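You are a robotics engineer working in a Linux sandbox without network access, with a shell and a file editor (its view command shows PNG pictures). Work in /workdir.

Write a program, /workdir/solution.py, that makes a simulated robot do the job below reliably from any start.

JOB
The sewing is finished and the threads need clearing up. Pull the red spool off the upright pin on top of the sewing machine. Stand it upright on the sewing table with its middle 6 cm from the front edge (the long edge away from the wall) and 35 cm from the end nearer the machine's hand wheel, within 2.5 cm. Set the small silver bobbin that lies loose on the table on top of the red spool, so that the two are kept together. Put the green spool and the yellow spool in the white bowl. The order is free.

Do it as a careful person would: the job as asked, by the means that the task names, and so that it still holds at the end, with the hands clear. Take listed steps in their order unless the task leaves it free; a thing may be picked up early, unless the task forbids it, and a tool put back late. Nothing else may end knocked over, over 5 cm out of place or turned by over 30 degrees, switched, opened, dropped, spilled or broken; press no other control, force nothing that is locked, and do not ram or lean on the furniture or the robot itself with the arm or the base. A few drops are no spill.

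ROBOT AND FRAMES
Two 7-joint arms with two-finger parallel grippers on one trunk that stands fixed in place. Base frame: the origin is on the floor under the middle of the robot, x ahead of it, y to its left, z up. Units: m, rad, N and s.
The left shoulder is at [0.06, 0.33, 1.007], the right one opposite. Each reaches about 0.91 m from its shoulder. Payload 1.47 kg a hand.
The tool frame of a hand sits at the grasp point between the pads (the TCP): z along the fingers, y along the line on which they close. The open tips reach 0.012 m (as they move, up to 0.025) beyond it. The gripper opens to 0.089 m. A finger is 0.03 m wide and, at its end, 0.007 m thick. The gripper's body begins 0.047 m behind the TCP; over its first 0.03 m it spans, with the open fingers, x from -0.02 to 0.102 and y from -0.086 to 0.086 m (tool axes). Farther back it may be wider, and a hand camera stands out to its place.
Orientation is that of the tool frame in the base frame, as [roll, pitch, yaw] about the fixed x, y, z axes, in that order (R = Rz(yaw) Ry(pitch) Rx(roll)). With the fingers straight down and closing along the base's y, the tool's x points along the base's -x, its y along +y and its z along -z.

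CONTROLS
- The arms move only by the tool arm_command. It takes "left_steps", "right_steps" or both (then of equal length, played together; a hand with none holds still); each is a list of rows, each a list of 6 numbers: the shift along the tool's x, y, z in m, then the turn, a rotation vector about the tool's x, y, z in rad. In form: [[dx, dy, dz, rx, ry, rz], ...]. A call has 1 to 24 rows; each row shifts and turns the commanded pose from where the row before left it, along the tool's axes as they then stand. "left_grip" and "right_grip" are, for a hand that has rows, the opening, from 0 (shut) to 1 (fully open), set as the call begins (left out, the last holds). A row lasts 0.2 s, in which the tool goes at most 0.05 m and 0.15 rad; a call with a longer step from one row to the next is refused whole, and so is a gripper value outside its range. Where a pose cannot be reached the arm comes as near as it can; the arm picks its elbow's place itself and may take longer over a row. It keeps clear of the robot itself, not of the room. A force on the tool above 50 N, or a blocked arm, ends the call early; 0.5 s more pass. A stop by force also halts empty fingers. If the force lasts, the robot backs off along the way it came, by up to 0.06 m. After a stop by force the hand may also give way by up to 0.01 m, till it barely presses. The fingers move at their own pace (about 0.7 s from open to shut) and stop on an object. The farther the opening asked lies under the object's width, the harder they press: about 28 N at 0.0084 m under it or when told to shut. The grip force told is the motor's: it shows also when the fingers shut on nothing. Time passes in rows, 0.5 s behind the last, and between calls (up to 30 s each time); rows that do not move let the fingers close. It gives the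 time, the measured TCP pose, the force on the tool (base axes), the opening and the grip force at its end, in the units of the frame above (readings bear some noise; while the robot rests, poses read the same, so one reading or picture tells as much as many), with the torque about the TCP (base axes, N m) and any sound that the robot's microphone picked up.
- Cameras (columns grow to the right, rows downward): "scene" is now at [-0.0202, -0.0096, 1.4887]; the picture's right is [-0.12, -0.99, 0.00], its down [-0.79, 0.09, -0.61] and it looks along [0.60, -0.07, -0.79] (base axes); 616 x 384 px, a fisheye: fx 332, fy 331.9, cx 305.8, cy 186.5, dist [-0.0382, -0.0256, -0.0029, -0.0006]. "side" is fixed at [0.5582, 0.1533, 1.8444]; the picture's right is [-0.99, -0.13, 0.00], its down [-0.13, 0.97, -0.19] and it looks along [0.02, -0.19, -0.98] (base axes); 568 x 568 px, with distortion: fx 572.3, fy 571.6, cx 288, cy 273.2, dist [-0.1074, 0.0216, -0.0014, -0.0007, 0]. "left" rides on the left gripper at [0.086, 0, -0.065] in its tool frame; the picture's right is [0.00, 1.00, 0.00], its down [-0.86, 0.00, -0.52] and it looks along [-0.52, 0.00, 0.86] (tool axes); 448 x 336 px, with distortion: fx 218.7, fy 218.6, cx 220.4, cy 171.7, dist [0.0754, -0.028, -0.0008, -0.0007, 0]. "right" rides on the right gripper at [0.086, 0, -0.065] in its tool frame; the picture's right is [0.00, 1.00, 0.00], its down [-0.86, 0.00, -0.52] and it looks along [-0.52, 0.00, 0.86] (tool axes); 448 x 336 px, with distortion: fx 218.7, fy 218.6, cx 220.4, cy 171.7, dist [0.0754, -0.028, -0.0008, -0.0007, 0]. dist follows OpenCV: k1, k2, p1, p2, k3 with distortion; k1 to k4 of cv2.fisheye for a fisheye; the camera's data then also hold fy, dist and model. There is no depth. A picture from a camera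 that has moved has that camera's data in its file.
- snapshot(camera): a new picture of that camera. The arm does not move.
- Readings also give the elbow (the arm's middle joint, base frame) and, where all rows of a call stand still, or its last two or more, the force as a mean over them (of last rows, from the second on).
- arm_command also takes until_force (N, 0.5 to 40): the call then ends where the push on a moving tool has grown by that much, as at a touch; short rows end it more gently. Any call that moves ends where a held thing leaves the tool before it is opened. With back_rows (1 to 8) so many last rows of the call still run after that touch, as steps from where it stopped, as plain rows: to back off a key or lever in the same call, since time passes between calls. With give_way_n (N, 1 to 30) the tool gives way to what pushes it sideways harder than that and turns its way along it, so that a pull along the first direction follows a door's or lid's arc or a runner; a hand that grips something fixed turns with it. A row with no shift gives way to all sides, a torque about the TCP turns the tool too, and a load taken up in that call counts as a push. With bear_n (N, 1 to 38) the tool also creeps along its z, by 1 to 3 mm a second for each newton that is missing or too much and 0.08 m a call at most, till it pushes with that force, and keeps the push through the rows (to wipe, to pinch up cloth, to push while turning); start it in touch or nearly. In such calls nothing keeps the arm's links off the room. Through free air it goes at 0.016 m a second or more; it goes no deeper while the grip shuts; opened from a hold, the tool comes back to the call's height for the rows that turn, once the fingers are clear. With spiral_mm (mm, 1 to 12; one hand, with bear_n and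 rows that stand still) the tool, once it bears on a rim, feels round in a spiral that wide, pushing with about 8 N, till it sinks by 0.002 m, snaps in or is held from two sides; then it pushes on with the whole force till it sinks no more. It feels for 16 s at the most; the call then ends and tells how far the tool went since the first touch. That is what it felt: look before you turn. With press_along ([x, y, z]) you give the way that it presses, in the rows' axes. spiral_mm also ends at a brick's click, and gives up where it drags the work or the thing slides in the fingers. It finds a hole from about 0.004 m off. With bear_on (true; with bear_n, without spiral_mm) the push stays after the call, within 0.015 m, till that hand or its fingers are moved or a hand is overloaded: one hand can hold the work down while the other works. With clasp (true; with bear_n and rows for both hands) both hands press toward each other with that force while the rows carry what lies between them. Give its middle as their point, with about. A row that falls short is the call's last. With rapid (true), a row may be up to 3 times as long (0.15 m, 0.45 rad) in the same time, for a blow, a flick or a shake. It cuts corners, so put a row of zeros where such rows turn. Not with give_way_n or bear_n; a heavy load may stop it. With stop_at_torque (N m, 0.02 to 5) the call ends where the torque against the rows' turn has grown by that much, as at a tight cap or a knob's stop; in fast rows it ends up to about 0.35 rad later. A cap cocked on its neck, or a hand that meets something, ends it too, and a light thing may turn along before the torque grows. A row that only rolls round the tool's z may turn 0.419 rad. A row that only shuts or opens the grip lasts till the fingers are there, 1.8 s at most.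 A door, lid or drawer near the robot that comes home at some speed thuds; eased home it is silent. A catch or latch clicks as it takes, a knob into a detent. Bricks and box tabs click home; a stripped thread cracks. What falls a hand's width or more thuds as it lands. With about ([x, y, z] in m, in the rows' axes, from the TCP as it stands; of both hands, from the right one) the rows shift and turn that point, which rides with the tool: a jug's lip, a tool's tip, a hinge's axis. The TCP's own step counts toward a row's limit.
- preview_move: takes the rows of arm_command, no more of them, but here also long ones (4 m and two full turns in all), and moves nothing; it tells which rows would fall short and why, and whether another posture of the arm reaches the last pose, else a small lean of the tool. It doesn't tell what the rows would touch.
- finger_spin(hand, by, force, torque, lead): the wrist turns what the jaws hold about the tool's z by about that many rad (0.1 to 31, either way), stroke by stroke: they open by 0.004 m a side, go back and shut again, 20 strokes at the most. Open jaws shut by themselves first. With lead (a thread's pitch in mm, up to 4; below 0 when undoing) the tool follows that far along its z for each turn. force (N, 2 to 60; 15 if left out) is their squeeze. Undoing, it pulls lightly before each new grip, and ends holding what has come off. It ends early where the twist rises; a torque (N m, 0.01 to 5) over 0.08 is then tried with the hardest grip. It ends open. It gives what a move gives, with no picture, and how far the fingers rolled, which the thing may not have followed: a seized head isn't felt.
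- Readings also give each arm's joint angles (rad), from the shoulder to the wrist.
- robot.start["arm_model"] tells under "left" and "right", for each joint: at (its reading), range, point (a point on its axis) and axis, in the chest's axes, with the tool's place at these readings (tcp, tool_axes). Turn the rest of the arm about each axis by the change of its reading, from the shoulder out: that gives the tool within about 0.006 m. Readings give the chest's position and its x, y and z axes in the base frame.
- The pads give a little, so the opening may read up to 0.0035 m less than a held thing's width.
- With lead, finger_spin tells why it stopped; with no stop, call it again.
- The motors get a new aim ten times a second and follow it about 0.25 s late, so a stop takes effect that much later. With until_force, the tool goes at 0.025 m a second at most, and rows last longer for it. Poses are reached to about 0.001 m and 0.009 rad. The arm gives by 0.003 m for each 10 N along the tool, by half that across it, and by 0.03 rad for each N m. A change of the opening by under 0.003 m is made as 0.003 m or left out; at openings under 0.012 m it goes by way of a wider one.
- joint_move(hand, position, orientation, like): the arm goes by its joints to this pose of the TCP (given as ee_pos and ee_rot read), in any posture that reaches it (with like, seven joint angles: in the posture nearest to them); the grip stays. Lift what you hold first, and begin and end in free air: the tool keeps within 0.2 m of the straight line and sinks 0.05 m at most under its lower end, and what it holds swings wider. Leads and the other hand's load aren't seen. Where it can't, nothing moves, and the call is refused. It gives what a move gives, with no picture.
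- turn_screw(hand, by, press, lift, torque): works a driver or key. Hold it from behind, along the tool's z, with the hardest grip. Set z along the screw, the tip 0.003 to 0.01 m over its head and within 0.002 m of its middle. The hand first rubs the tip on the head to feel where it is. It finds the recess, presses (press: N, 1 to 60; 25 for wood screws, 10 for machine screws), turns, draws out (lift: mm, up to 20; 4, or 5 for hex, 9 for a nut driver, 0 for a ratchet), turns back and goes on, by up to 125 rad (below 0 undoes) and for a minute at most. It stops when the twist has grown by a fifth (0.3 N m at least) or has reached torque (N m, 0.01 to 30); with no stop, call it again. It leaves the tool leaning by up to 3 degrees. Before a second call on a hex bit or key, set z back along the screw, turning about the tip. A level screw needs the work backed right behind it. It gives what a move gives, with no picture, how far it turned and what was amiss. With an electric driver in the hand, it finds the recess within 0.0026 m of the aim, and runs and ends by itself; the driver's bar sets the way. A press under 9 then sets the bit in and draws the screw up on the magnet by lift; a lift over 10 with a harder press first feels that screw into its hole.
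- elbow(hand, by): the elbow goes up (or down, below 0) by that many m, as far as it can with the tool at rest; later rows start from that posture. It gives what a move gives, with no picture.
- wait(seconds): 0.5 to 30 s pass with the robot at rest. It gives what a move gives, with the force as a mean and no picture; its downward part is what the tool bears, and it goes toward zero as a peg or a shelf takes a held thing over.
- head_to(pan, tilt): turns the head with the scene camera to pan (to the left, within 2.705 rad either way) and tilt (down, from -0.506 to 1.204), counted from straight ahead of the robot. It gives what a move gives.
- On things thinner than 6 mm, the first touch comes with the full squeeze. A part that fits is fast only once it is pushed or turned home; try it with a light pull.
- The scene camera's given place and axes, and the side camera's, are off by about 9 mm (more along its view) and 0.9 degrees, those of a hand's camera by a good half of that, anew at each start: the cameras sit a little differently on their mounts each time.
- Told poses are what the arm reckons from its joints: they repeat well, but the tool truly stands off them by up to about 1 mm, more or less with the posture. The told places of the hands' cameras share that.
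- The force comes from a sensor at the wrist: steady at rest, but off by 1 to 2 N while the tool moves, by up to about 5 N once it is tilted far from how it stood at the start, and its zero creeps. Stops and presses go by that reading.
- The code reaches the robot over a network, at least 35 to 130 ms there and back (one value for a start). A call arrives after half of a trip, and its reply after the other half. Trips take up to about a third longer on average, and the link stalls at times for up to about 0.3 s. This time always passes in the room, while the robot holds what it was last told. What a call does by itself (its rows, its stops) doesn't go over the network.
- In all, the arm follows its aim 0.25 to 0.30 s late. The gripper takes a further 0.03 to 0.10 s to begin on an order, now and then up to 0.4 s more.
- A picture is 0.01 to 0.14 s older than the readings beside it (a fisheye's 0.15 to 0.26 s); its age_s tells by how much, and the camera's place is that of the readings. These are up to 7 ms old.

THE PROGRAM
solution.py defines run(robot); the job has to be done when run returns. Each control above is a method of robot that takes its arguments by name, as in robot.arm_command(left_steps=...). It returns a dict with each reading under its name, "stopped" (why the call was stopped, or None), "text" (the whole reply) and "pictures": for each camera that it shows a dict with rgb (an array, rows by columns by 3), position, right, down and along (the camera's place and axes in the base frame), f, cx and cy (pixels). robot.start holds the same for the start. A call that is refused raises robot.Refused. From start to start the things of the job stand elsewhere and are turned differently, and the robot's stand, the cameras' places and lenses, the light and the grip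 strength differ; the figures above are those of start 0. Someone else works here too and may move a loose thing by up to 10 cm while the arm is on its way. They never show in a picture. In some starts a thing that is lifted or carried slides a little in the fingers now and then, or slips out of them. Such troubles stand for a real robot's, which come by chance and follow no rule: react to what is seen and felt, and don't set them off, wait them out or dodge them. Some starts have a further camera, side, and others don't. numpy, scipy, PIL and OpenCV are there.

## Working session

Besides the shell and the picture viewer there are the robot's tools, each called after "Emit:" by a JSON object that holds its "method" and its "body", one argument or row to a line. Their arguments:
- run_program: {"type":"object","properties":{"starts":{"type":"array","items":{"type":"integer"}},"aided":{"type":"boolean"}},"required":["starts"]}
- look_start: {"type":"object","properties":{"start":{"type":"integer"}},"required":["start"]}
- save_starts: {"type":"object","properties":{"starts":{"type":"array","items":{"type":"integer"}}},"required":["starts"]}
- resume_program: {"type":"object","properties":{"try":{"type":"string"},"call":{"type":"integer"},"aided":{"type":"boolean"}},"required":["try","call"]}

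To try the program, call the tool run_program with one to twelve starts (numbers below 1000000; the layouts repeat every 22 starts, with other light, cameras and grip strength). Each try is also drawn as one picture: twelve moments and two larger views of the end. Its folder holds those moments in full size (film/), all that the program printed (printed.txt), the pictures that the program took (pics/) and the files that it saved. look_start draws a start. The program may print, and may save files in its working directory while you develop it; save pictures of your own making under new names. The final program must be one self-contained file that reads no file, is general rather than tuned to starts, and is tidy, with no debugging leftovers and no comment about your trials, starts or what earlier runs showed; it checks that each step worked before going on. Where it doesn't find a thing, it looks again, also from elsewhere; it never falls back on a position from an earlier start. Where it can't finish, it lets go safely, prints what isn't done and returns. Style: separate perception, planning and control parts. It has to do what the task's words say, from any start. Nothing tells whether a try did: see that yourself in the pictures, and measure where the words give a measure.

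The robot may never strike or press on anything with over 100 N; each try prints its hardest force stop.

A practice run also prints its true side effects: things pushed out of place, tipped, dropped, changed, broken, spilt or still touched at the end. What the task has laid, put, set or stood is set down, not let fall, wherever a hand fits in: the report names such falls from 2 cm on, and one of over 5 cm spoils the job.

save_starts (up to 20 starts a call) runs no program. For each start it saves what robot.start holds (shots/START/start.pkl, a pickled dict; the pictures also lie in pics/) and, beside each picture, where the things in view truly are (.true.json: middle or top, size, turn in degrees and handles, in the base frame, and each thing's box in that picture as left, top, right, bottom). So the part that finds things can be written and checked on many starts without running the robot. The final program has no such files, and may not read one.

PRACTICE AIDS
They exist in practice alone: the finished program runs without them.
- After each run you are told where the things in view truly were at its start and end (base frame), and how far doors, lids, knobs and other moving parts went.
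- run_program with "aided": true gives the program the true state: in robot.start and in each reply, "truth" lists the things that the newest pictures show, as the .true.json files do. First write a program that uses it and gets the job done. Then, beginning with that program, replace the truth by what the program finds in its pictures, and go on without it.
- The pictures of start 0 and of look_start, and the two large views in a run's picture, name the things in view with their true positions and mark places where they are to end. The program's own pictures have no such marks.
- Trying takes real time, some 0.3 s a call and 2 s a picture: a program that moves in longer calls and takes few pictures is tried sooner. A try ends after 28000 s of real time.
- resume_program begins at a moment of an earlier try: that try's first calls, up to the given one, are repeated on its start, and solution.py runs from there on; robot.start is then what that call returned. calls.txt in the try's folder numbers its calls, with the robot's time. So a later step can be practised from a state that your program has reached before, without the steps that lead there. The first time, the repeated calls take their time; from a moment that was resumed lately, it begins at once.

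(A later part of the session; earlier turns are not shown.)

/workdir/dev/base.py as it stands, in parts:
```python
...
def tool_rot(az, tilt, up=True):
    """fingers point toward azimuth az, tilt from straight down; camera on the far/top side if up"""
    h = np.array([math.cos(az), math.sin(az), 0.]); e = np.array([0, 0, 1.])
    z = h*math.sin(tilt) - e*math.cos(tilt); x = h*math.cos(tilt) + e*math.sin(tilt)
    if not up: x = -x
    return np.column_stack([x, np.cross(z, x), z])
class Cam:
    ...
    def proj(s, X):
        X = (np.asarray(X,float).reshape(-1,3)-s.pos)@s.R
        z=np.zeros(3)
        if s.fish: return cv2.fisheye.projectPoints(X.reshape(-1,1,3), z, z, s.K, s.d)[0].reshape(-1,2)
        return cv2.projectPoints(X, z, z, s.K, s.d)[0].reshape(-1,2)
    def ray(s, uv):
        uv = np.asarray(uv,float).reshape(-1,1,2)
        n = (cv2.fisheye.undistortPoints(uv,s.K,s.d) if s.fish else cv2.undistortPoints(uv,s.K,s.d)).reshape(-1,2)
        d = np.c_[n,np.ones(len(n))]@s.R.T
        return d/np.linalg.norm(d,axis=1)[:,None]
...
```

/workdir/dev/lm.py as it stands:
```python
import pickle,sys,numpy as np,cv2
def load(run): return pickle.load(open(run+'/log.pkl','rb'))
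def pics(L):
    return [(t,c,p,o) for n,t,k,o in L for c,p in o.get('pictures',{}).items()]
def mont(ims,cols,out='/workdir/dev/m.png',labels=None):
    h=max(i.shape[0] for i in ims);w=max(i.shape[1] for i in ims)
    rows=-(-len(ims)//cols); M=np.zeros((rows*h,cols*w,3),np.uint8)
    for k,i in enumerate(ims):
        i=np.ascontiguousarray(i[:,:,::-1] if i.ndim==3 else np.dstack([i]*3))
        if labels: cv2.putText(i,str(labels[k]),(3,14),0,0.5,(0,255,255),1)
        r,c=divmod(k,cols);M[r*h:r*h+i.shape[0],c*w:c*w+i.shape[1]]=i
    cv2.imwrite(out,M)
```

```bash
cd /workdir; cat runs/004_start0/printed.txt | sed -e "s/('thread', //g; s/('batter', [^)]*)//; s/go right //; s/ None//; s/, / /g" | cut -c1-190 | head -96
```

```text
jm [0.4003 0.4502 1.0993] [-0.466 -0.787 0.003 2.496 0.281 0.974 -0.565] 4.1
jm [0.4195 -0.4 1.0992] [-0.288 -0.784 0.021 2.501 0.185 0.929 -0.339] 7.2
[ 0.66 -0.2   0.81] err [0.0012 0.0009 0.0005] 0.009 F [0.0 0.2 0.0] w 0.0359 0.0 q [-0.   0.7  0.3  1.6 -0.3  0.9  0.2]
[ 0.661 -0.199  0.77 ] err [-0.0006 -0.0011  0.014 ] 0.002 stopped in row 16 (right hand): the force on the tool changed by as much as was asked; the commanded pose now lies on the row's lin
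   z [ 0.6606 -0.2002  0.7845] time: 13.9
[ 0.661 -0.2    0.834] err [0.0007 0.0007 0.0001] 0.003 F [0.0 0.2 -0.4] w 0.0359 0.1 q [-0.   0.6  0.3  1.6 -0.2  1.   0.2]
[ 0.66 -0.2   0.81] err [-0.0008  0.      0.001 ] 0.001 F [0.4 0.5 0.0] w 0.0359 0.0 q [ 0.1  0.5  0.1  2.1 -0.5  0.   0.5]
[ 0.659 -0.2    0.771] err [ 0.     -0.0008  0.018 ] 0.004 stopped in row 14 (right hand): the force on the tool changed by as much as was asked; the commanded pose now lies on the row's lin
   z [ 0.6592 -0.2008  0.789 ] time: 19.8
[ 0.659 -0.201  0.839] err [-0.0007  0.0005  0.0001] 0.002 F [0.6 0.6 -0.3] w 0.0359 0.1 q [ 0.   0.4  0.1  2.1 -0.4  0.1  0.4]
[ 0.66 -0.2   0.81] err [ 0.0001 -0.0011 -0.0002] 0.003 F [0.3 1.0 -0.2] w 0.0359 0.1 q [ 0.6  0.6 -0.5  2.2 -0.4 -0.5  0.6]
[ 0.66  -0.201  0.77 ] err [0.0004 0.0009 0.0183] 0.002 stopped in row 14 (right hand): the force on the tool changed by as much as was asked; the commanded pose now lies on the row's line a
   z [ 0.6605 -0.2002  0.7881] time: 25.4
[ 0.66  -0.2    0.838] err [-0.0002 -0.0004 -0.0003] 0.001 F [0.6 0.8 0.2] w 0.0359 0.0 q [ 0.5  0.5 -0.4  2.2 -0.4 -0.4  0.5]
[ 0.66 -0.2   0.81] err [0.0003 0.0009 0.0006] 0.006 F [0.5 1.0 -0.2] w 0.0359 0.1 q [ 0.7  0.8 -0.5  2.3 -0.1 -0.9  0.5]
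[ 0.66  -0.199  0.771] err [ 0.001  -0.0002  0.0218] 0.002 stopped in row 12 (right hand): the force on the tool changed by as much as was asked; the commanded pose now lies on the row's lin
   z [ 0.6613 -0.1993  0.7924] time: 30.9
[ 0.661 -0.199  0.842] err [-0.0009 -0.0001  0.0002] 0.0 F [0.7 0.8 -0.1] w 0.0359 0.0 q [ 0.7  0.7 -0.6  2.3 -0.1 -0.8  0.4]
[ 0.554 -0.279  0.85 ] err [ 0.0006 -0.0002 -0.0002] 0.006 F [0.4 0.7 -0.2] w 0.0528 0.0 q [ 0.6  0.3 -0.6  2.7 -0.5 -0.6  0.4]
  T greenhover [[0.765 0.06 0.991] 0) ('bobbin' [0.7 -0.093 0.766] 0) [0.611 -0.269 0.783] 0)  [0.54 -0.154 0.783] 0)]
[ 0.603 -0.27   0.8  ] err [0.0002 0.0001 0.    ] 0.006 F [0.6 0.7 -0.4] w 0.0528 0.2 q [ 0.5  0.6 -0.6  2.4 -0.5 -0.7  0.5]
  T greenat [[0.765 0.06 0.991] 0) ('bobbin' [0.7 -0.093 0.766] 0) [0.611 -0.269 0.783] 0)  [0.54 -0.154 0.783] 0)]
grip 0 0.0272 27.6 [0.4 0.7 -0.1]
  T greenshut [[0.765 0.06 0.991] 0) ('bobbin' [0.7 -0.093 0.766] 0) [0.611 -0.269 0.784] 0)  [0.54 -0.154 0.783] 0)]
[ 0.602 -0.27   0.9  ] err [ 0.0003  0.0005 -0.0007] 0.0 F [0.5 0.9 -0.3] w 0.0272 27.9 q [ 0.4  0.2 -0.5  2.5 -0.8 -0.4  0.6]
  T carry [[0.765 0.06 0.991] 0) ('bobbin' [0.7 -0.093 0.766] 0) [0.611 -0.268 0.883] 0)  [0.54 -0.154 0.783] 0)]
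[0.589 0.227 0.883] err [ 0.0016  0.0008 -0.0005] 0.006 F [0.6 0.5 -0.1] w 0.0272 28.2 q [ 0.9  0.8 -0.1  1.6 -0.4  0.1  0.5]
  T bowl [[0.765 0.06 0.991] 0) ('bobbin' [0.7 -0.093 0.766] 0) [0.597 0.234 0.866] 0)  [0.54 -0.154 0.783] 0)]
[0.59  0.228 0.838] err [-0.0004 -0.001  -0.0003] 0.0 F [0.6 0.6 -0.2] w 0.0272 28.5 q [ 0.9  0.9 -0.2  1.5 -0.4 -0.   0.5]
[0.59  0.227 0.798] err [-0.0006  0.0001  0.0239] 0.001 stopped in row 11 (right hand): the force on the tool changed by as much as was asked; the commanded pose now lies on the row's line a
   z [0.5891 0.2274 0.8216] time: 48.1
  T down [[0.765 0.06 0.991] 0) ('bobbin' [0.7 -0.093 0.766] 0) [0.596 0.233 0.805] 0)  [0.54 -0.154 0.783] 0)]
grip 0.42 0.0369 0.0 [0.2 1.0 0.0]
  T open [[0.765 0.06 0.991] 0) ('bobbin' [0.7 -0.093 0.766] 0) [0.595 0.232 0.803] 5)  [0.54 -0.154 0.783] 0)]
[0.589 0.227 0.892] err [0.     0.     0.0005] 0.002 F [0.5 0.7 -0.4] w 0.0369 0.0 q [ 0.9  0.7 -0.1  1.6 -0.4  0.1  0.5]
  T left [[0.765 0.06 0.991] 0) ('bobbin' [0.7 -0.093 0.766] 0) [0.595 0.232 0.803] 5)  [0.54 -0.154 0.783] 0)]
[ 0.5  -0.15  0.9 ] err [0.0008 0.0008 0.0006] 0.005 F [-0.1 0.9 -0.3] w 0.0369 0.0 q [-0.1  0.1  0.1  2.6 -1.3 -0.5  0.7]
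[ 0.483 -0.164  0.85 ] err [ 0.0007 -0.0006 -0.0002] 0.008 F [0.5 1.2 0.2] w 0.0528 0.1 q [ 0.4  0.1  0.2  2.8  0.6 -0.6 -0.2]
  T yellowhover [[0.765 0.06 0.991] 0) ('bobbin' [0.7 -0.093 0.766] 0) [0.595 0.232 0.803] 5)  [0.54 -0.154 0.783] 0)]
[ 0.532 -0.155  0.8  ] err [ 0.0004 -0.0002  0.    ] 0.002 F [0.3 0.9 0.1] w 0.0528 0.0 q [ 0.3  0.4  0.2  2.6  0.5 -0.7 -0.2]
  T yellowat [[0.765 0.06 0.991] 0) ('bobbin' [0.7 -0.093 0.766] 0) [0.595 0.232 0.803] 5)  [0.54 -0.154 0.783] 0)]
grip 0 0.0272 27.8 [0.4 0.4 0.1]
  T yellowshut [[0.765 0.06 0.991] 0) ('bobbin' [0.7 -0.093 0.766] 0) [0.595 0.232 0.803] 5)  [0.54 -0.155 0.784] 0)]
[ 0.532 -0.156  0.9  ] err [-0.0003 -0.0003  0.0001] 0.002 F [0.1 0.2 -0.1] w 0.0272 28.3 q [ 0.5  0.1  0.1  2.6  0.9 -0.4 -0.6]
[0.562 0.206 0.883] err [ 0.0008  0.0008 -0.0002] 0.003 F [0.4 0.9 -0.4] w 0.0272 28.1 q [ 0.6  1.   0.6  1.1  2.  -0.6 -2.2]
  T bowl [[0.765 0.06 0.991] 0) ('bobbin' [0.7 -0.093 0.766] 0) [0.595 0.232 0.803] 5)  [0.57 0.212 0.867] 0)]
[0.563 0.206 0.838] err [-0.0002  0.0005  0.    ] 0.002 F [0.5 0.8 -0.6] w 0.0272 27.7 q [ 0.7  1.   0.5  1.2  1.9 -0.5 -2. ]
[0.563 0.207 0.798] err [ 0.     -0.0001  0.0205] 0.002 stopped in row 13 (right hand): the force on the tool changed by as much as was asked; the commanded pose now lies on the row's line a
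   z [0.5631 0.2068 0.8188] time: 67.6
  T down [[0.765 0.06 0.991] 0) ('bobbin' [0.7 -0.093 0.766] 0) [0.595 0.232 0.803] 5)  [0.57 0.212 0.802] 0)]
grip 0.42 0.0369 0.0 [1.0 1.1 0.5]
  T open [[0.765 0.06 0.991] 0) ('bobbin' [0.7 -0.093 0.766] 0) [0.595 0.231 0.803] 5)  [0.569 0.212 0.802] 0)]
[0.564 0.206 0.889] err [-0.0001  0.0002 -0.0008] 0.002 F [0.6 0.9 -0.3] w 0.0369 0.0 q [ 0.6  1.   0.7  1.1  1.9 -0.6 -2.2]
  T left [[0.765 0.06 0.991] 0) ('bobbin' [0.7 -0.093 0.766] 0) [0.596 0.232 0.802] 0)  [0.569 0.212 0.802] 0)]
[0.6  0.   1.05] err [-0.0003 -0.0002  0.0006] 0.002 F [0.5 1.3 -0.5] w 0.0369 0.1 q [ 0.2  0.3  0.7  1.6  2.2 -0.5 -2.2]
[0.706 0.033 1.054] err [-0.0004  0.0002  0.0004] 0.001 F [0.3 1.0 0.2] w 0.0488 0.0 q [ 0.3  0.9  0.9  0.6  2.1 -0.9 -2.6]
  T redhover [[0.765 0.06 0.991] 0) ('bobbin' [0.7 -0.093 0.766] 0) [0.596 0.232 0.802] 0)  [0.569 0.212 0.802] 0)]
[0.756 0.056 1.011] err [-0.0444 -0.0207  0.0362] 0.004 F [0.3 0.7 -0.1] w 0.0488 0.0 q [ 0.4  1.1  0.9  0.4  2.  -0.9 -2.8]
  T redat [[0.765 0.06 0.991] 0) ('bobbin' [0.7 -0.093 0.766] 0) [0.596 0.232 0.802] 0)  [0.569 0.212 0.802] 0)]
grip 0 0.0 20.0 [0.8 0.9 -0.2]
  T redshut [[0.765 0.06 0.991] 0) ('bobbin' [0.7 -0.093 0.766] 0) [0.596 0.232 0.802] 0)  [0.569 0.212 0.802] 0)]
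[0.712 0.035 1.058] err [-0.0014 -0.0011 -0.0004] 0.011 F [0.4 0.7 -0.3] w 0.0 20.1 q [ 0.3  1.1  1.2  0.5  1.7 -1.  -2.7]
[0.711 0.034 1.067] err [ 0.0001  0.0004 -0.0111] 0.002 F [0.5 0.7 -0.1] w 0.0 19.8 q [ 0.3  1.1  1.2  0.5  1.7 -1.  -2.7]
[0.711 0.035 1.066] err [-0.0014 -0.0005 -0.0067] 0.001 F [0.5 1.0 -0.3] w 0.0 19.3 q [ 0.3  1.1  1.2  0.5  1.7 -1.  -2.7]
[0.709 0.034 1.07 ] err [-0.0019 -0.0014 -0.0007] 0.007 F [0.3 1.0 -0.1] w 0.0 20.0 q [ 0.3  1.1  1.4  0.5  1.6 -1.  -2.7]
  T lifted [[0.765 0.06 0.991] 0) ('bobbin' [0.7 -0.093 0.766] 0) [0.596 0.232 0.802] 0)  [0.569 0.212 0.802] 0)]
[0.608 0.033 1.069] err [0.0022 0.0019 0.0014] 0.006 F [0.2 0.9 -0.1] w 0.0 20.2 q [-0.1  0.8  1.5  1.4  1.5 -1.1 -2. ]
  T pin [[0.765 0.06 0.991] 0) ('bobbin' [0.7 -0.093 0.766] 0) [0.596 0.232 0.802] 0)  [0.569 0.212 0.802] 0)]
[0.581 0.036 0.827] err [ 0.0005 -0.      0.0005] 0.004 F [0.5 0.9 0.0] w 0.0 20.2 q [-0.1  1.1  1.2  2.   0.8 -1.1 -1.3]
  T goal [[0.765 0.06 0.991] 0) ('bobbin' [0.7 -0.093 0.766] 0) [0.596 0.232 0.802] 0)  [0.569 0.212 0.802] 0)]
[0.582 0.036 0.788] err [ 0.0007 -0.0004 -0.0007] 0.0 F [0.6 1.0 -0.1] w 0.0 19.8 q [-0.   1.2  1.1  2.   0.7 -1.1 -1.2]
   z [0.5826 0.0356 0.7872] time: 90.0
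grip 0.45 0.0401 0.0 [0.6 0.7 0.0]
  T open [[0.765 0.06 0.991] 0) ('bobbin' [0.7 -0.093 0.766] 0) [0.596 0.232 0.802] 0)  [0.569 0.212 0.802] 0)]
[0.583 0.036 0.857] err [-0.0009  0.0003  0.0005] 0.0 F [0.5 1.0 -0.8] w 0.0401 0.0 q [-0.1  1.1  1.2  2.   0.9 -1.  -1.3]
  T left [[0.765 0.06 0.991] 0) ('bobbin' [0.7 -0.093 0.766] 0) [0.596 0.232 0.802] 0)  [0.569 0.212 0.802] 0)]
[ 0.56 -0.16  0.87] err [-0.0003  0.0009 -0.0009] 0.006 F [0.5 1.0 -0.5] w 0.0401 0.1 q [-0.9  1.1  1.3  2.6  0.4 -1.  -1.2]
[ 0.64  -0.121  0.82 ] err [-0.0005 -0.0011  0.0003] 0.007 F [0.9 1.1 0.0] w 0.0401 0.1 q [-0.6  1.2  1.2  2.2  0.4 -1.  -1.3]
  T bobhover [[0.765 0.06 0.991] 0) ('bobbin' [0.7 -0.093 0.766] 0) [0.596 0.232 0.802] 0)  [0.569 0.212 0.802] 0)]
[ 0.688 -0.099  0.79 ] err [-0.0002 -0.0006  0.0006] 0.007 F [-0.6 -0.2 1.8] w 0.0401 0.0 q [-0.5  1.3  1.1  2.   0.3 -0.9 -1.3]
[ 0.687 -0.099  0.779] err [-0.0001 -0.0002  0.0119] 0.001 stopped in row 4 (right hand): the force on the tool changed by as much as was asked; the commanded pose now lies on the row's line
   z [ 0.6873 -0.0996  0.7907] time: 100.8
[ 0.687 -0.1    0.793] err [-0.0003  0.0001 -0.0001] 0.001 F [0.6 1.1 0.0] w 0.0401 0.0 q [-0.5  1.3  1.1  2.   0.4 -0.8 -1.3]
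  T bobat [[0.765 0.06 0.991] 0) ('bobbin' [0.7 -0.093 0.766] 0) [0.596 0.232 0.802] 0)  [0.569 0.212 0.802] 0)]
grip 0 0.0207 28.0 [0.3 1.0 -0.1]
  T bobshut [[0.765 0.06 0.991] 0) ('bobbin' [0.7 -0.093 0.766] 0) [0.596 0.232 0.802] 0)  [0.569 0.212 0.802] 0)]
[ 0.687 -0.1    0.803] err [ 0.      0.0012 -0.0005] 0.0 F [0.5 1.1 -0.4] w 0.0207 4.3 q [-0.5  1.3  1.1  2.   0.4 -0.8 -1.3]
  T boblift [[0.765 0.06 0.991] 0) ('bobbin' [0.7 -0.092 0.775] 0) [0.596 0.232 0.802] 0)  [0.569 0.212 0.802] 0)]
[ 0.607 -0.098  0.802] err [ 0.0009 -0.0001  0.0005] 0.008 F [0.8 1.1 -0.3] w 0.0207 28.6 q [-0.5  1.3  1.1  2.3  0.3 -1.1 -1.2]
[ 0.608 -0.098  0.863] err [-0.0002 -0.0001 -0.0004] 0.0 F [0.7 1.2 -0.4] w 0.0207 28.3 q [-0.6  1.1  1.3  2.3  0.5 -1.  -1.2]
[0.548 0.019 0.855] err [ 0.0003 -0.0003 -0.0002] 0.005 F [0.6 1.0 -0.4] w 0.0207 27.5 q [-0.2  1.2  1.2  2.2  0.6 -1.3 -1.2]
  T near [[0.765 0.06 0.991] 0) ('bobbin' [0.561 0.025 0.828] 0) [0.596 0.232 0.802] 0)  [0.569 0.212 0.802] 0)]
[0.578 0.034 0.845] err [0.0004 0.0001 0.0006] 0.003 F [0.6 1.1 -0.2] w 0.0207 28.0 q [-0.1  1.2  1.2  2.1  0.6 -1.2 -1.2]
  T over [[0.765 0.06 0.991] 0) ('bobbin' [0.591 0.041 0.819] 0) [0.596 0.232 0.802] 0)  [0.569 0.212 0.802] 0)]
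[0.578 0.034 0.826] err [ 0.0001 -0.0002 -0.0002] 0.002 F [0.5 1.0 -0.1] w 0.0207 28.3 q [-0.1  1.2  1.2  2.   0.5 -1.2 -1.2]
   z [0.5781 0.0341 0.8256] time: 114.9
```

```bash
cd /workdir/dev; python3 - <<'E'
from lm import *
P=pics(load('../runs/004_start0'))
print([p[0] for p in P])
sel=[p for p in P if p[0] in('greenhover','greenshut','bowl','left','redhover','redat','redshut','pin','bobhover','bobshut','near','end') and p[1]=='right']
mont([p[2]['rgb'] for p in sel],4,labels=[p[:2] for p in sel])
E
```

```text
['a', 'greenhover', 'greenat', 'greenshut', 'carry', 'bowl', 'down', 'open', 'left', 'yellowhover', 'yellowat', 'yellowshut', 'bowl', 'down', 'open', 'left', 'redhover', 'redat', 'redshut', 'lifted', 'pin', 'goal', 'open', 'left', 'bobhover', 'bobat', 'bobshut', 'boblift', 'near', 'over', 'on', 'open', 'end', 'end']
```

View /workdir/dev/m.png

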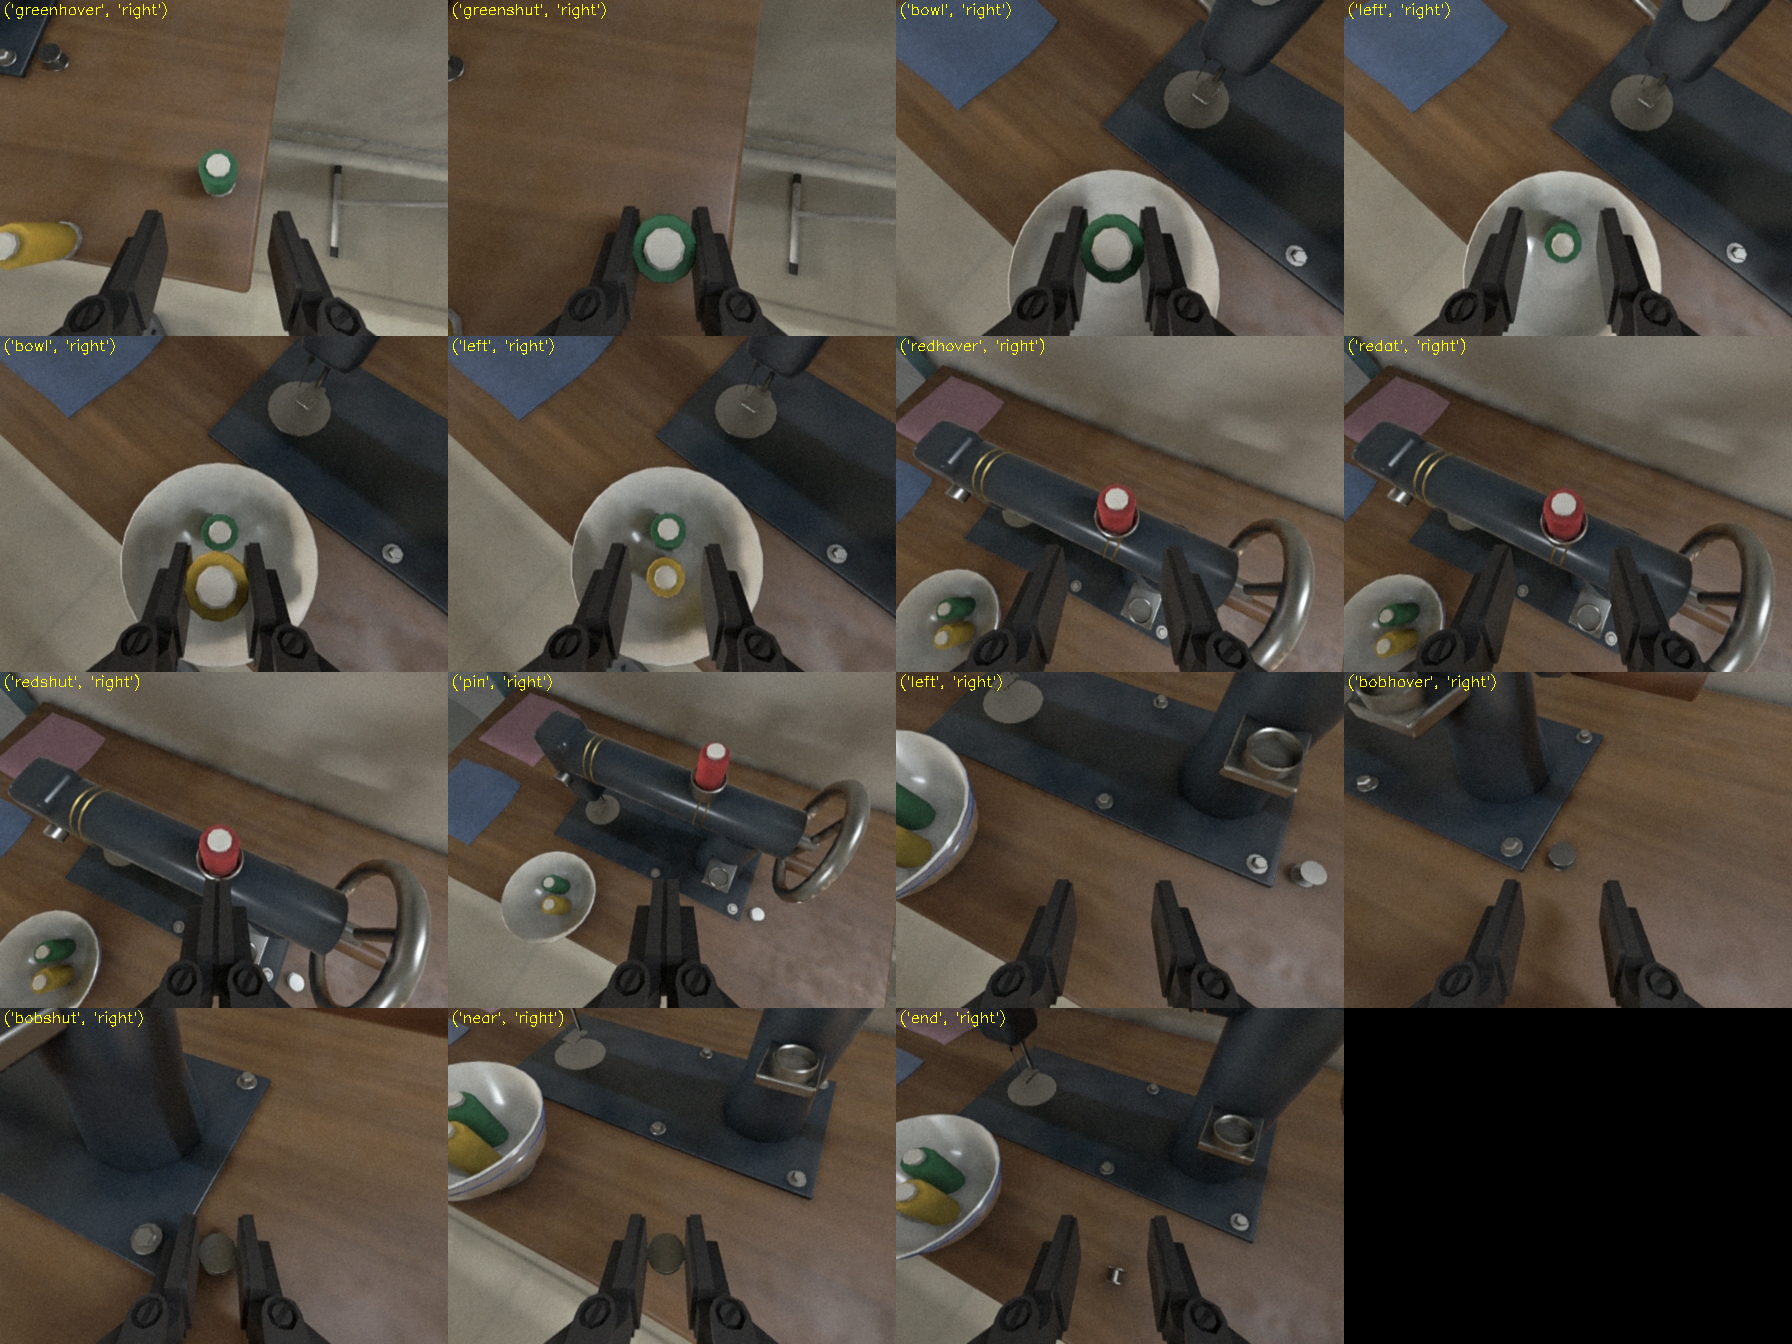

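```bash
cd /workdir/dev; cat > cstat.py <<'E'
from lm import *; from base import *
import json,glob,collections
S=collections.defaultdict(list)
for s in range(40):
    st=pickle.load(open(f'../shots/{s}/start.pkl','rb'))
    for cn in('scene','left','right'):
        c=Cam(st['pictures'][cn]); im=c.rgb.astype(float)
        for t in json.load(open(f'../shots/{s}/pics/000_{cn}.true.json'))['things']:
            if t['name']=='sewing table':
                x,y,_=t['centre']
                for nm,(dx,dy) in dict(wood=(-0.17,-0.2),wood2=(-0.1,-0.4),plate=(-0.05,-0.1),floor=(-0.35,-0.6)).items():
                    u=c.proj([x+dx,y+dy,0.76])[0].astype(int)
                    if 3<u[0]<im.shape[1]-3 and 3<u[1]<im.shape[0]-3 and not(cn!='scene' and u[1]>220): S[nm].append(np.median(im[u[1]-3:u[1]+4,u[0]-3:u[0]+4].reshape(-1,3),0))
            if 'box' not in t: continue
            l,tp,r,b=t['box']; px=im[max(tp,0):b,max(l,0):r].reshape(-1,3)
            if len(px)<20: continue
            ch=px.max(1)-px.min(1)
            if t['name']=='thread spool':
                g=px[:,1]-px[:,0]
                if (g>15).sum()>0.12*len(px): m=np.median(px[g>15],0); S['green'].append(m)
                else:
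                    m=np.median(px[ch>=np.percentile(ch,70)],0); S['red' if t['centre'][2]>0.9 else 'yellow'].append(m)
                S['top'].append(np.median(px[np.argsort(-px.min(1))[:5]],0))
            if t['name']=='batter bowl': S['bowl'].append(np.median(im[(tp+b)//2-5:(tp+b)//2+5,(l+r)//2-5:(l+r)//2+5].reshape(-1,3),0))
            if t['name']=='bobbin': S['bobbin'].append(np.median(px[np.argsort(ch/px.max(1))[:12]],0))
for k,v in S.items():
    v=np.array([a for a in v if np.isfinite(a).all()]); hsv=cv2.cvtColor((v/255).astype(np.float32)[None],cv2.COLOR_RGB2HSV)[0]
    h=(hsv[:,0]+60)%360-60; q=[2,10,50,90,98]
    print(k,len(v),np.median(v,0),'H',np.percentile(h,q).round(),'S',np.percentile(hsv[:,1],q).round(2),'V',np.percentile(hsv[:,2],q).round(2))
# ironing board / shelf
E
python3 cstat.py 2>/dev/null; python3 - <<'E'
import sys; sys.path.insert(0,'/workdir/dev')
from lm import *; from base import *
st=pickle.load(open('/workdir/shots/0/start.pkl','rb')); C={k:Cam(p) for k,p in st['pictures'].items()}
def tri(**o):
    A=np.zeros((3,3));bb=np.zeros(3)
    for t,uv in o.items():
        c=C[t]; d=c.ray(uv)[0]; M=np.eye(3)-np.outer(d,d);A+=M;bb+=M@c.pos
    return (np.linalg.solve(A,bb)-[0.765,0.06,0.76]).round(3)
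print('board tip',tri(side=(255,62),scene=(411,106),right=(124,242)))
P=pics(load('/workdir/runs/004_start0'))
ims=[]
for t,box in [('greenhover',(160,120)),('greenshut',(160,190)),('redhover',(160,120)),('bobhover',(160,120)),('bobshut',(160,190)),('near',(160,190)),('end',(160,200)),('open',(160,200))]:
    p=[q for q in P if q[0]==t and q[1]=='right'][-1]; x,y=box
    ims.append(cv2.resize(p[2]['rgb'][y:y+110,x:x+110],None,fx=3.5,fy=3.5,interpolation=cv2.INTER_CUBIC))
mont(ims,4)
E
```

```text
red 111 [117.   46.   44.5] H [-4. -1.  1.  2.  4.] S [0.49 0.57 0.62 0.65 0.67] V [0.34 0.39 0.46 0.54 0.59]
top 342 [179.5 172.  162. ] H [  5.  18.  38.  71. 142.] S [0.02 0.05 0.1  0.18 0.24] V [0.52 0.6  0.71 0.82 0.9 ]
wood 120 [95. 74. 55.] H [22. 25. 27. 31. 32.] S [0.25 0.32 0.42 0.47 0.51] V [0.31 0.33 0.37 0.43 0.5 ]
wood2 115 [102.  81.  62.] H [22. 24. 27. 30. 42.] S [0.26 0.31 0.38 0.45 0.63] V [0.33 0.35 0.4  0.47 0.54]
plate 111 [30. 33. 34.] H [  0.  90. 200. 210. 225.] S [0.   0.03 0.11 0.19 0.24] V [0.1  0.11 0.14 0.16 0.24]
floor 85 [106. 100.  89.] H [32. 34. 39. 50. 84.] S [0.05 0.1  0.15 0.21 0.24] V [0.31 0.34 0.42 0.52 0.57]
green 115 [45. 75. 51.] H [120. 126. 133. 139. 144.] S [0.35 0.36 0.4  0.44 0.45] V [0.24 0.25 0.29 0.35 0.4 ]
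bowl 120 [150.5 147.  140.5] H [ 14.  28.  41.  80. 192.] S [0.01 0.03 0.08 0.13 0.18] V [0.47 0.51 0.59 0.69 0.76]
yellow 116 [133.25 106.75  48.  ] H [37. 40. 42. 44. 46.] S [0.56 0.61 0.64 0.68 0.69] V [0.37 0.44 0.52 0.64 0.71]
bobbin 84 [100.25  95.75  89.75] H [  0.  21.  36.  76. 160.] S [0.01 0.02 0.1  0.17 0.2 ] V [0.21 0.24 0.39 0.56 0.64]
board tip [-0.072 -0.467  0.146]
```

View /workdir/dev/m.png

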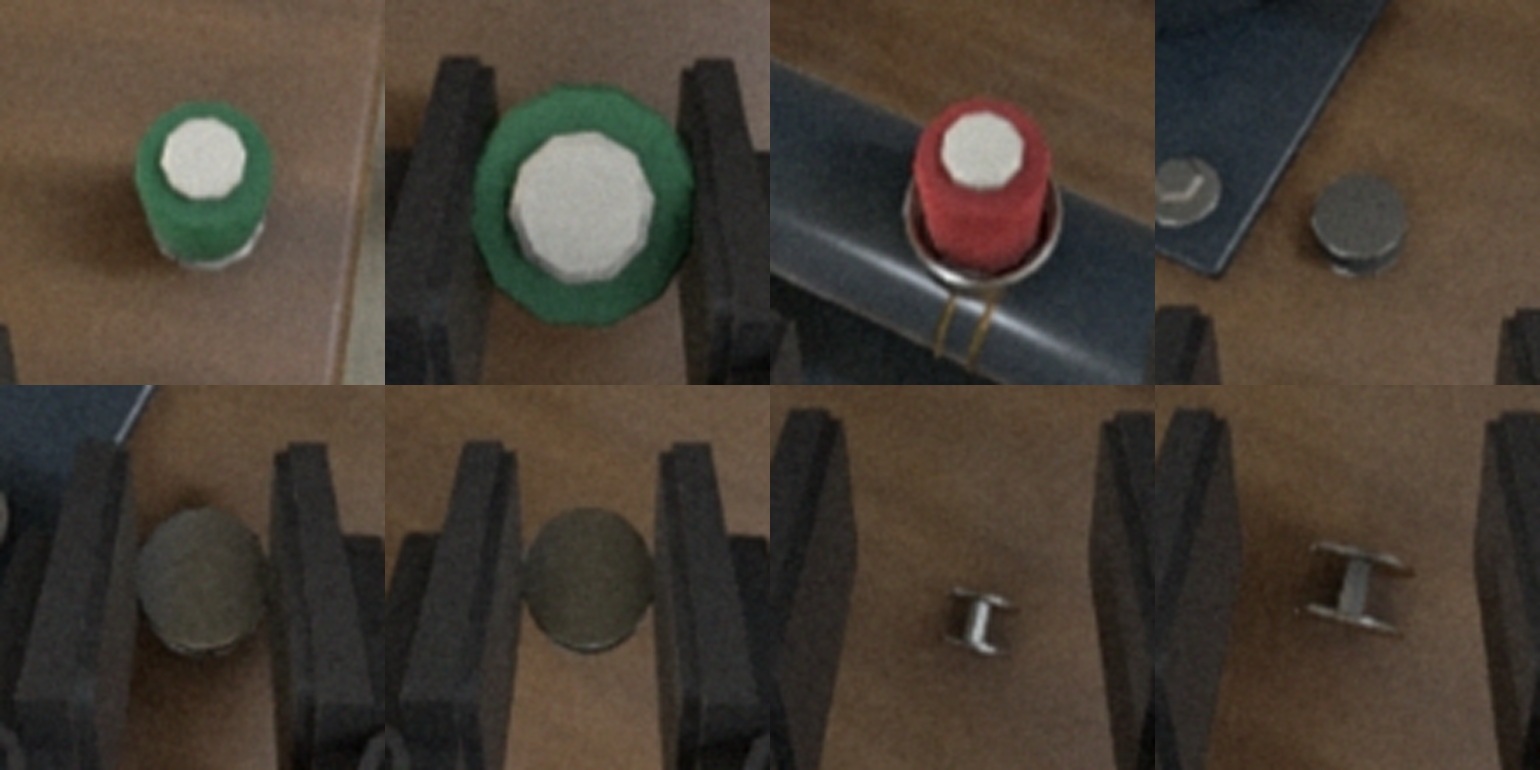

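```bash
cd /workdir/dev; df -h /workdir | tail -1; du -sh ../runs/004_start0; cat > ik.py <<'E'
from base import *
am=pickle.load(open('/workdir/shots/0/start.pkl','rb'))['arm_model']
def fk(h,q):
    m=am[h]; T=np.eye(4); P=[];A=[]
    for i in range(7):
        a=np.array(m['axis'][i]);a/=np.linalg.norm(a); p=np.array(m['point'][i])
        P.append(T[:3,:3]@p+T[:3,3]+[0,0,1.007]);A.append(T[:3,:3]@a)
        R=Rot.from_rotvec(a*(q[i]-m['at'][i])).as_matrix(); B=np.eye(4);B[:3,:3]=R;B[:3,3]=p-R@p; T=T@B
    return T[:3,:3]@m['tcp']+T[:3,3]+[0,0,1.007],T[:3,:3]@np.array(m['tool_axes']).T,np.array(P),np.array(A)
def ik(h,p,R,q,it=200,pull=None):
    q=np.array(q,float)
    for _ in range(it):
        t,Q,P,A=fk(h,q); e=np.r_[p-t,0.3*Rot.from_matrix(R@Q.T).as_rotvec()]
        J=np.vstack([np.cross(A,t-P).T,0.3*A.T]); Ji=J.T@np.linalg.inv(J@J.T+1e-4*np.eye(6))
        d=Ji@e
        if pull is not None: d+=(np.eye(7)-np.linalg.pinv(J)@J)@(pull-q)*0.2
        q+=d/max(1,np.abs(d).max()/0.2)
    return q,np.linalg.norm(e),P
if __name__=='__main__':
    D=math.radians
    for h,s in(('right',1),('left',-1)):
        for j1 in(-0.6,-1.0,-1.4):
            like=np.array([j1,0.8,1.3,2.3,0.3,0.3,-0.8])
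            q,e,P=ik(h,np.array([0.44,-0.36*s,1.08]),tool_rot(0,D(30)),like,pull=like); print(h,q.round(2),round(e,4),P[3].round(2),P[4].round(2))
    q0=np.array([-1.2,0.8,1.4,2.3,0.3,0.5,-0.8])
    for pull in(None,1):
      q,e,P=ik('right',np.array([0.44,-0.36,1.08]),tool_rot(0,D(30)),q0,pull=q0); cur=np.array([0.44,-0.36,1.08,0,30])
      for tg in([.6,-.2,1.0,0,30],[.54,-.15,.8,10,30],[.6,.27,.88,45,45],[.55,-.2,.9,10,45],[.81,-.06,.8,20,65],[.6,.04,.85,30,65],[.44,-.36,1.08,0,30]):
        for f in np.linspace(0,1,15):
            c=cur+(np.array(tg)-cur)*f; q,e,P=ik('right',c[:3],tool_rot(D(c[3]),D(c[4])),q,it=4,pull=None if pull is None else q0)
        cur=np.array(tg); print(tg,q.round(1),round(e,3),P[3].round(2))
E
python3 ik.py
```

```text
/dev/vda        252G  1.6G   80G   2% /
29M	../runs/004_start0
right [-2.34  0.97  2.51  2.49 -0.75  1.06  0.5 ] 0.0 [-0.07 -0.51  1.21] [ 0.26 -0.4   1.26]
right [-2.43  0.92  2.56  2.5  -0.67  1.    0.44] 0.0 [-0.08 -0.49  1.22] [ 0.26 -0.39  1.26]
right [-2.53  0.88  2.61  2.51 -0.59  0.96  0.38] 0.0 [-0.09 -0.46  1.23] [ 0.26 -0.39  1.26]
left [-2.34  0.97  2.51  2.49 -0.75  1.06  0.5 ] 0.0 [-0.07  0.51  1.21] [0.26 0.4  1.26]
left [-2.43  0.92  2.56  2.5  -0.67  1.    0.44] 0.0 [-0.08  0.49  1.22] [0.26 0.39 1.26]
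left [-2.53  0.88  2.62  2.51 -0.59  0.96  0.38] 0.0 [-0.09  0.46  1.23] [0.26 0.39 1.26]
[0.6, -0.2, 1.0, 0, 30] [-2.1  0.1  2.4  2.2 -0.3  0.5  0.5] 0.0 [ 0.1  -0.33  1.3 ]
[0.54, -0.15, 0.8, 10, 30] [-2.3 -0.3  2.7  2.5 -0.1 -0.2  0.4] 0.0 [ 0.17 -0.24  1.27]
[0.6, 0.27, 0.88, 45, 45] [-2.3 -0.9  3.1  1.3 -0.2  0.1  0.2] 0.0 [ 0.23 -0.14  1.15]
[0.55, -0.2, 0.9, 10, 45] [-1.7 -0.1  2.   2.7  0.1 -0.3  0.1] 0.0 [ 0.11 -0.29  1.3 ]
[0.81, -0.06, 0.8, 20, 65] [-2.6 -1.2  2.7  1.4 -0.3 -0.6  0.6] 0.0 [ 0.32 -0.19  1.07]
[0.6, 0.04, 0.85, 30, 65] [-2.  -0.8  2.6  2.2 -0.  -0.8  0.5] 0.0 [ 0.19 -0.13  1.18]
[0.44, -0.36, 1.08, 0, 30] [-1.7  0.7  2.3  2.1  2.2 -1.2 -2.3] 0.0 [ 0.08 -0.5   1.25]
[0.6, -0.2, 1.0, 0, 30] [-1.6  0.1  1.9  2.2 -0.5  0.5  0.6] 0.0 [ 0.11 -0.35  1.3 ]
[0.54, -0.15, 0.8, 10, 30] [-1.7 -0.5  2.3  2.3  1.6  0.1 -1. ] 0.002 [ 0.13 -0.17  1.25]
[0.6, 0.27, 0.88, 45, 45] [-1.9 -1.   2.5  1.2  1.   0.3 -0.6] 0.0 [ 0.17 -0.08  1.12]
[0.55, -0.2, 0.9, 10, 45] [-1.3 -0.6  1.7  2.4  2.   0.3 -1.4] 0.0 [ 0.06 -0.16  1.25]
[0.81, -0.06, 0.8, 20, 65] [-2.1 -1.5  2.   1.3  2.7  0.5 -1.5] 0.0 [ 0.24 -0.09  1.01]
[0.6, 0.04, 0.85, 30, 65] [-1.3 -1.2  1.9  2.   2.8  0.6 -1.7] 0.0 [ 0.05 -0.04  1.09]
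[0.44, -0.36, 1.08, 0, 30] [-0.8 -0.9  0.5  2.5  0.6  1.  -0.6] 0.0 [-0.06 -0.18  1.24]
```

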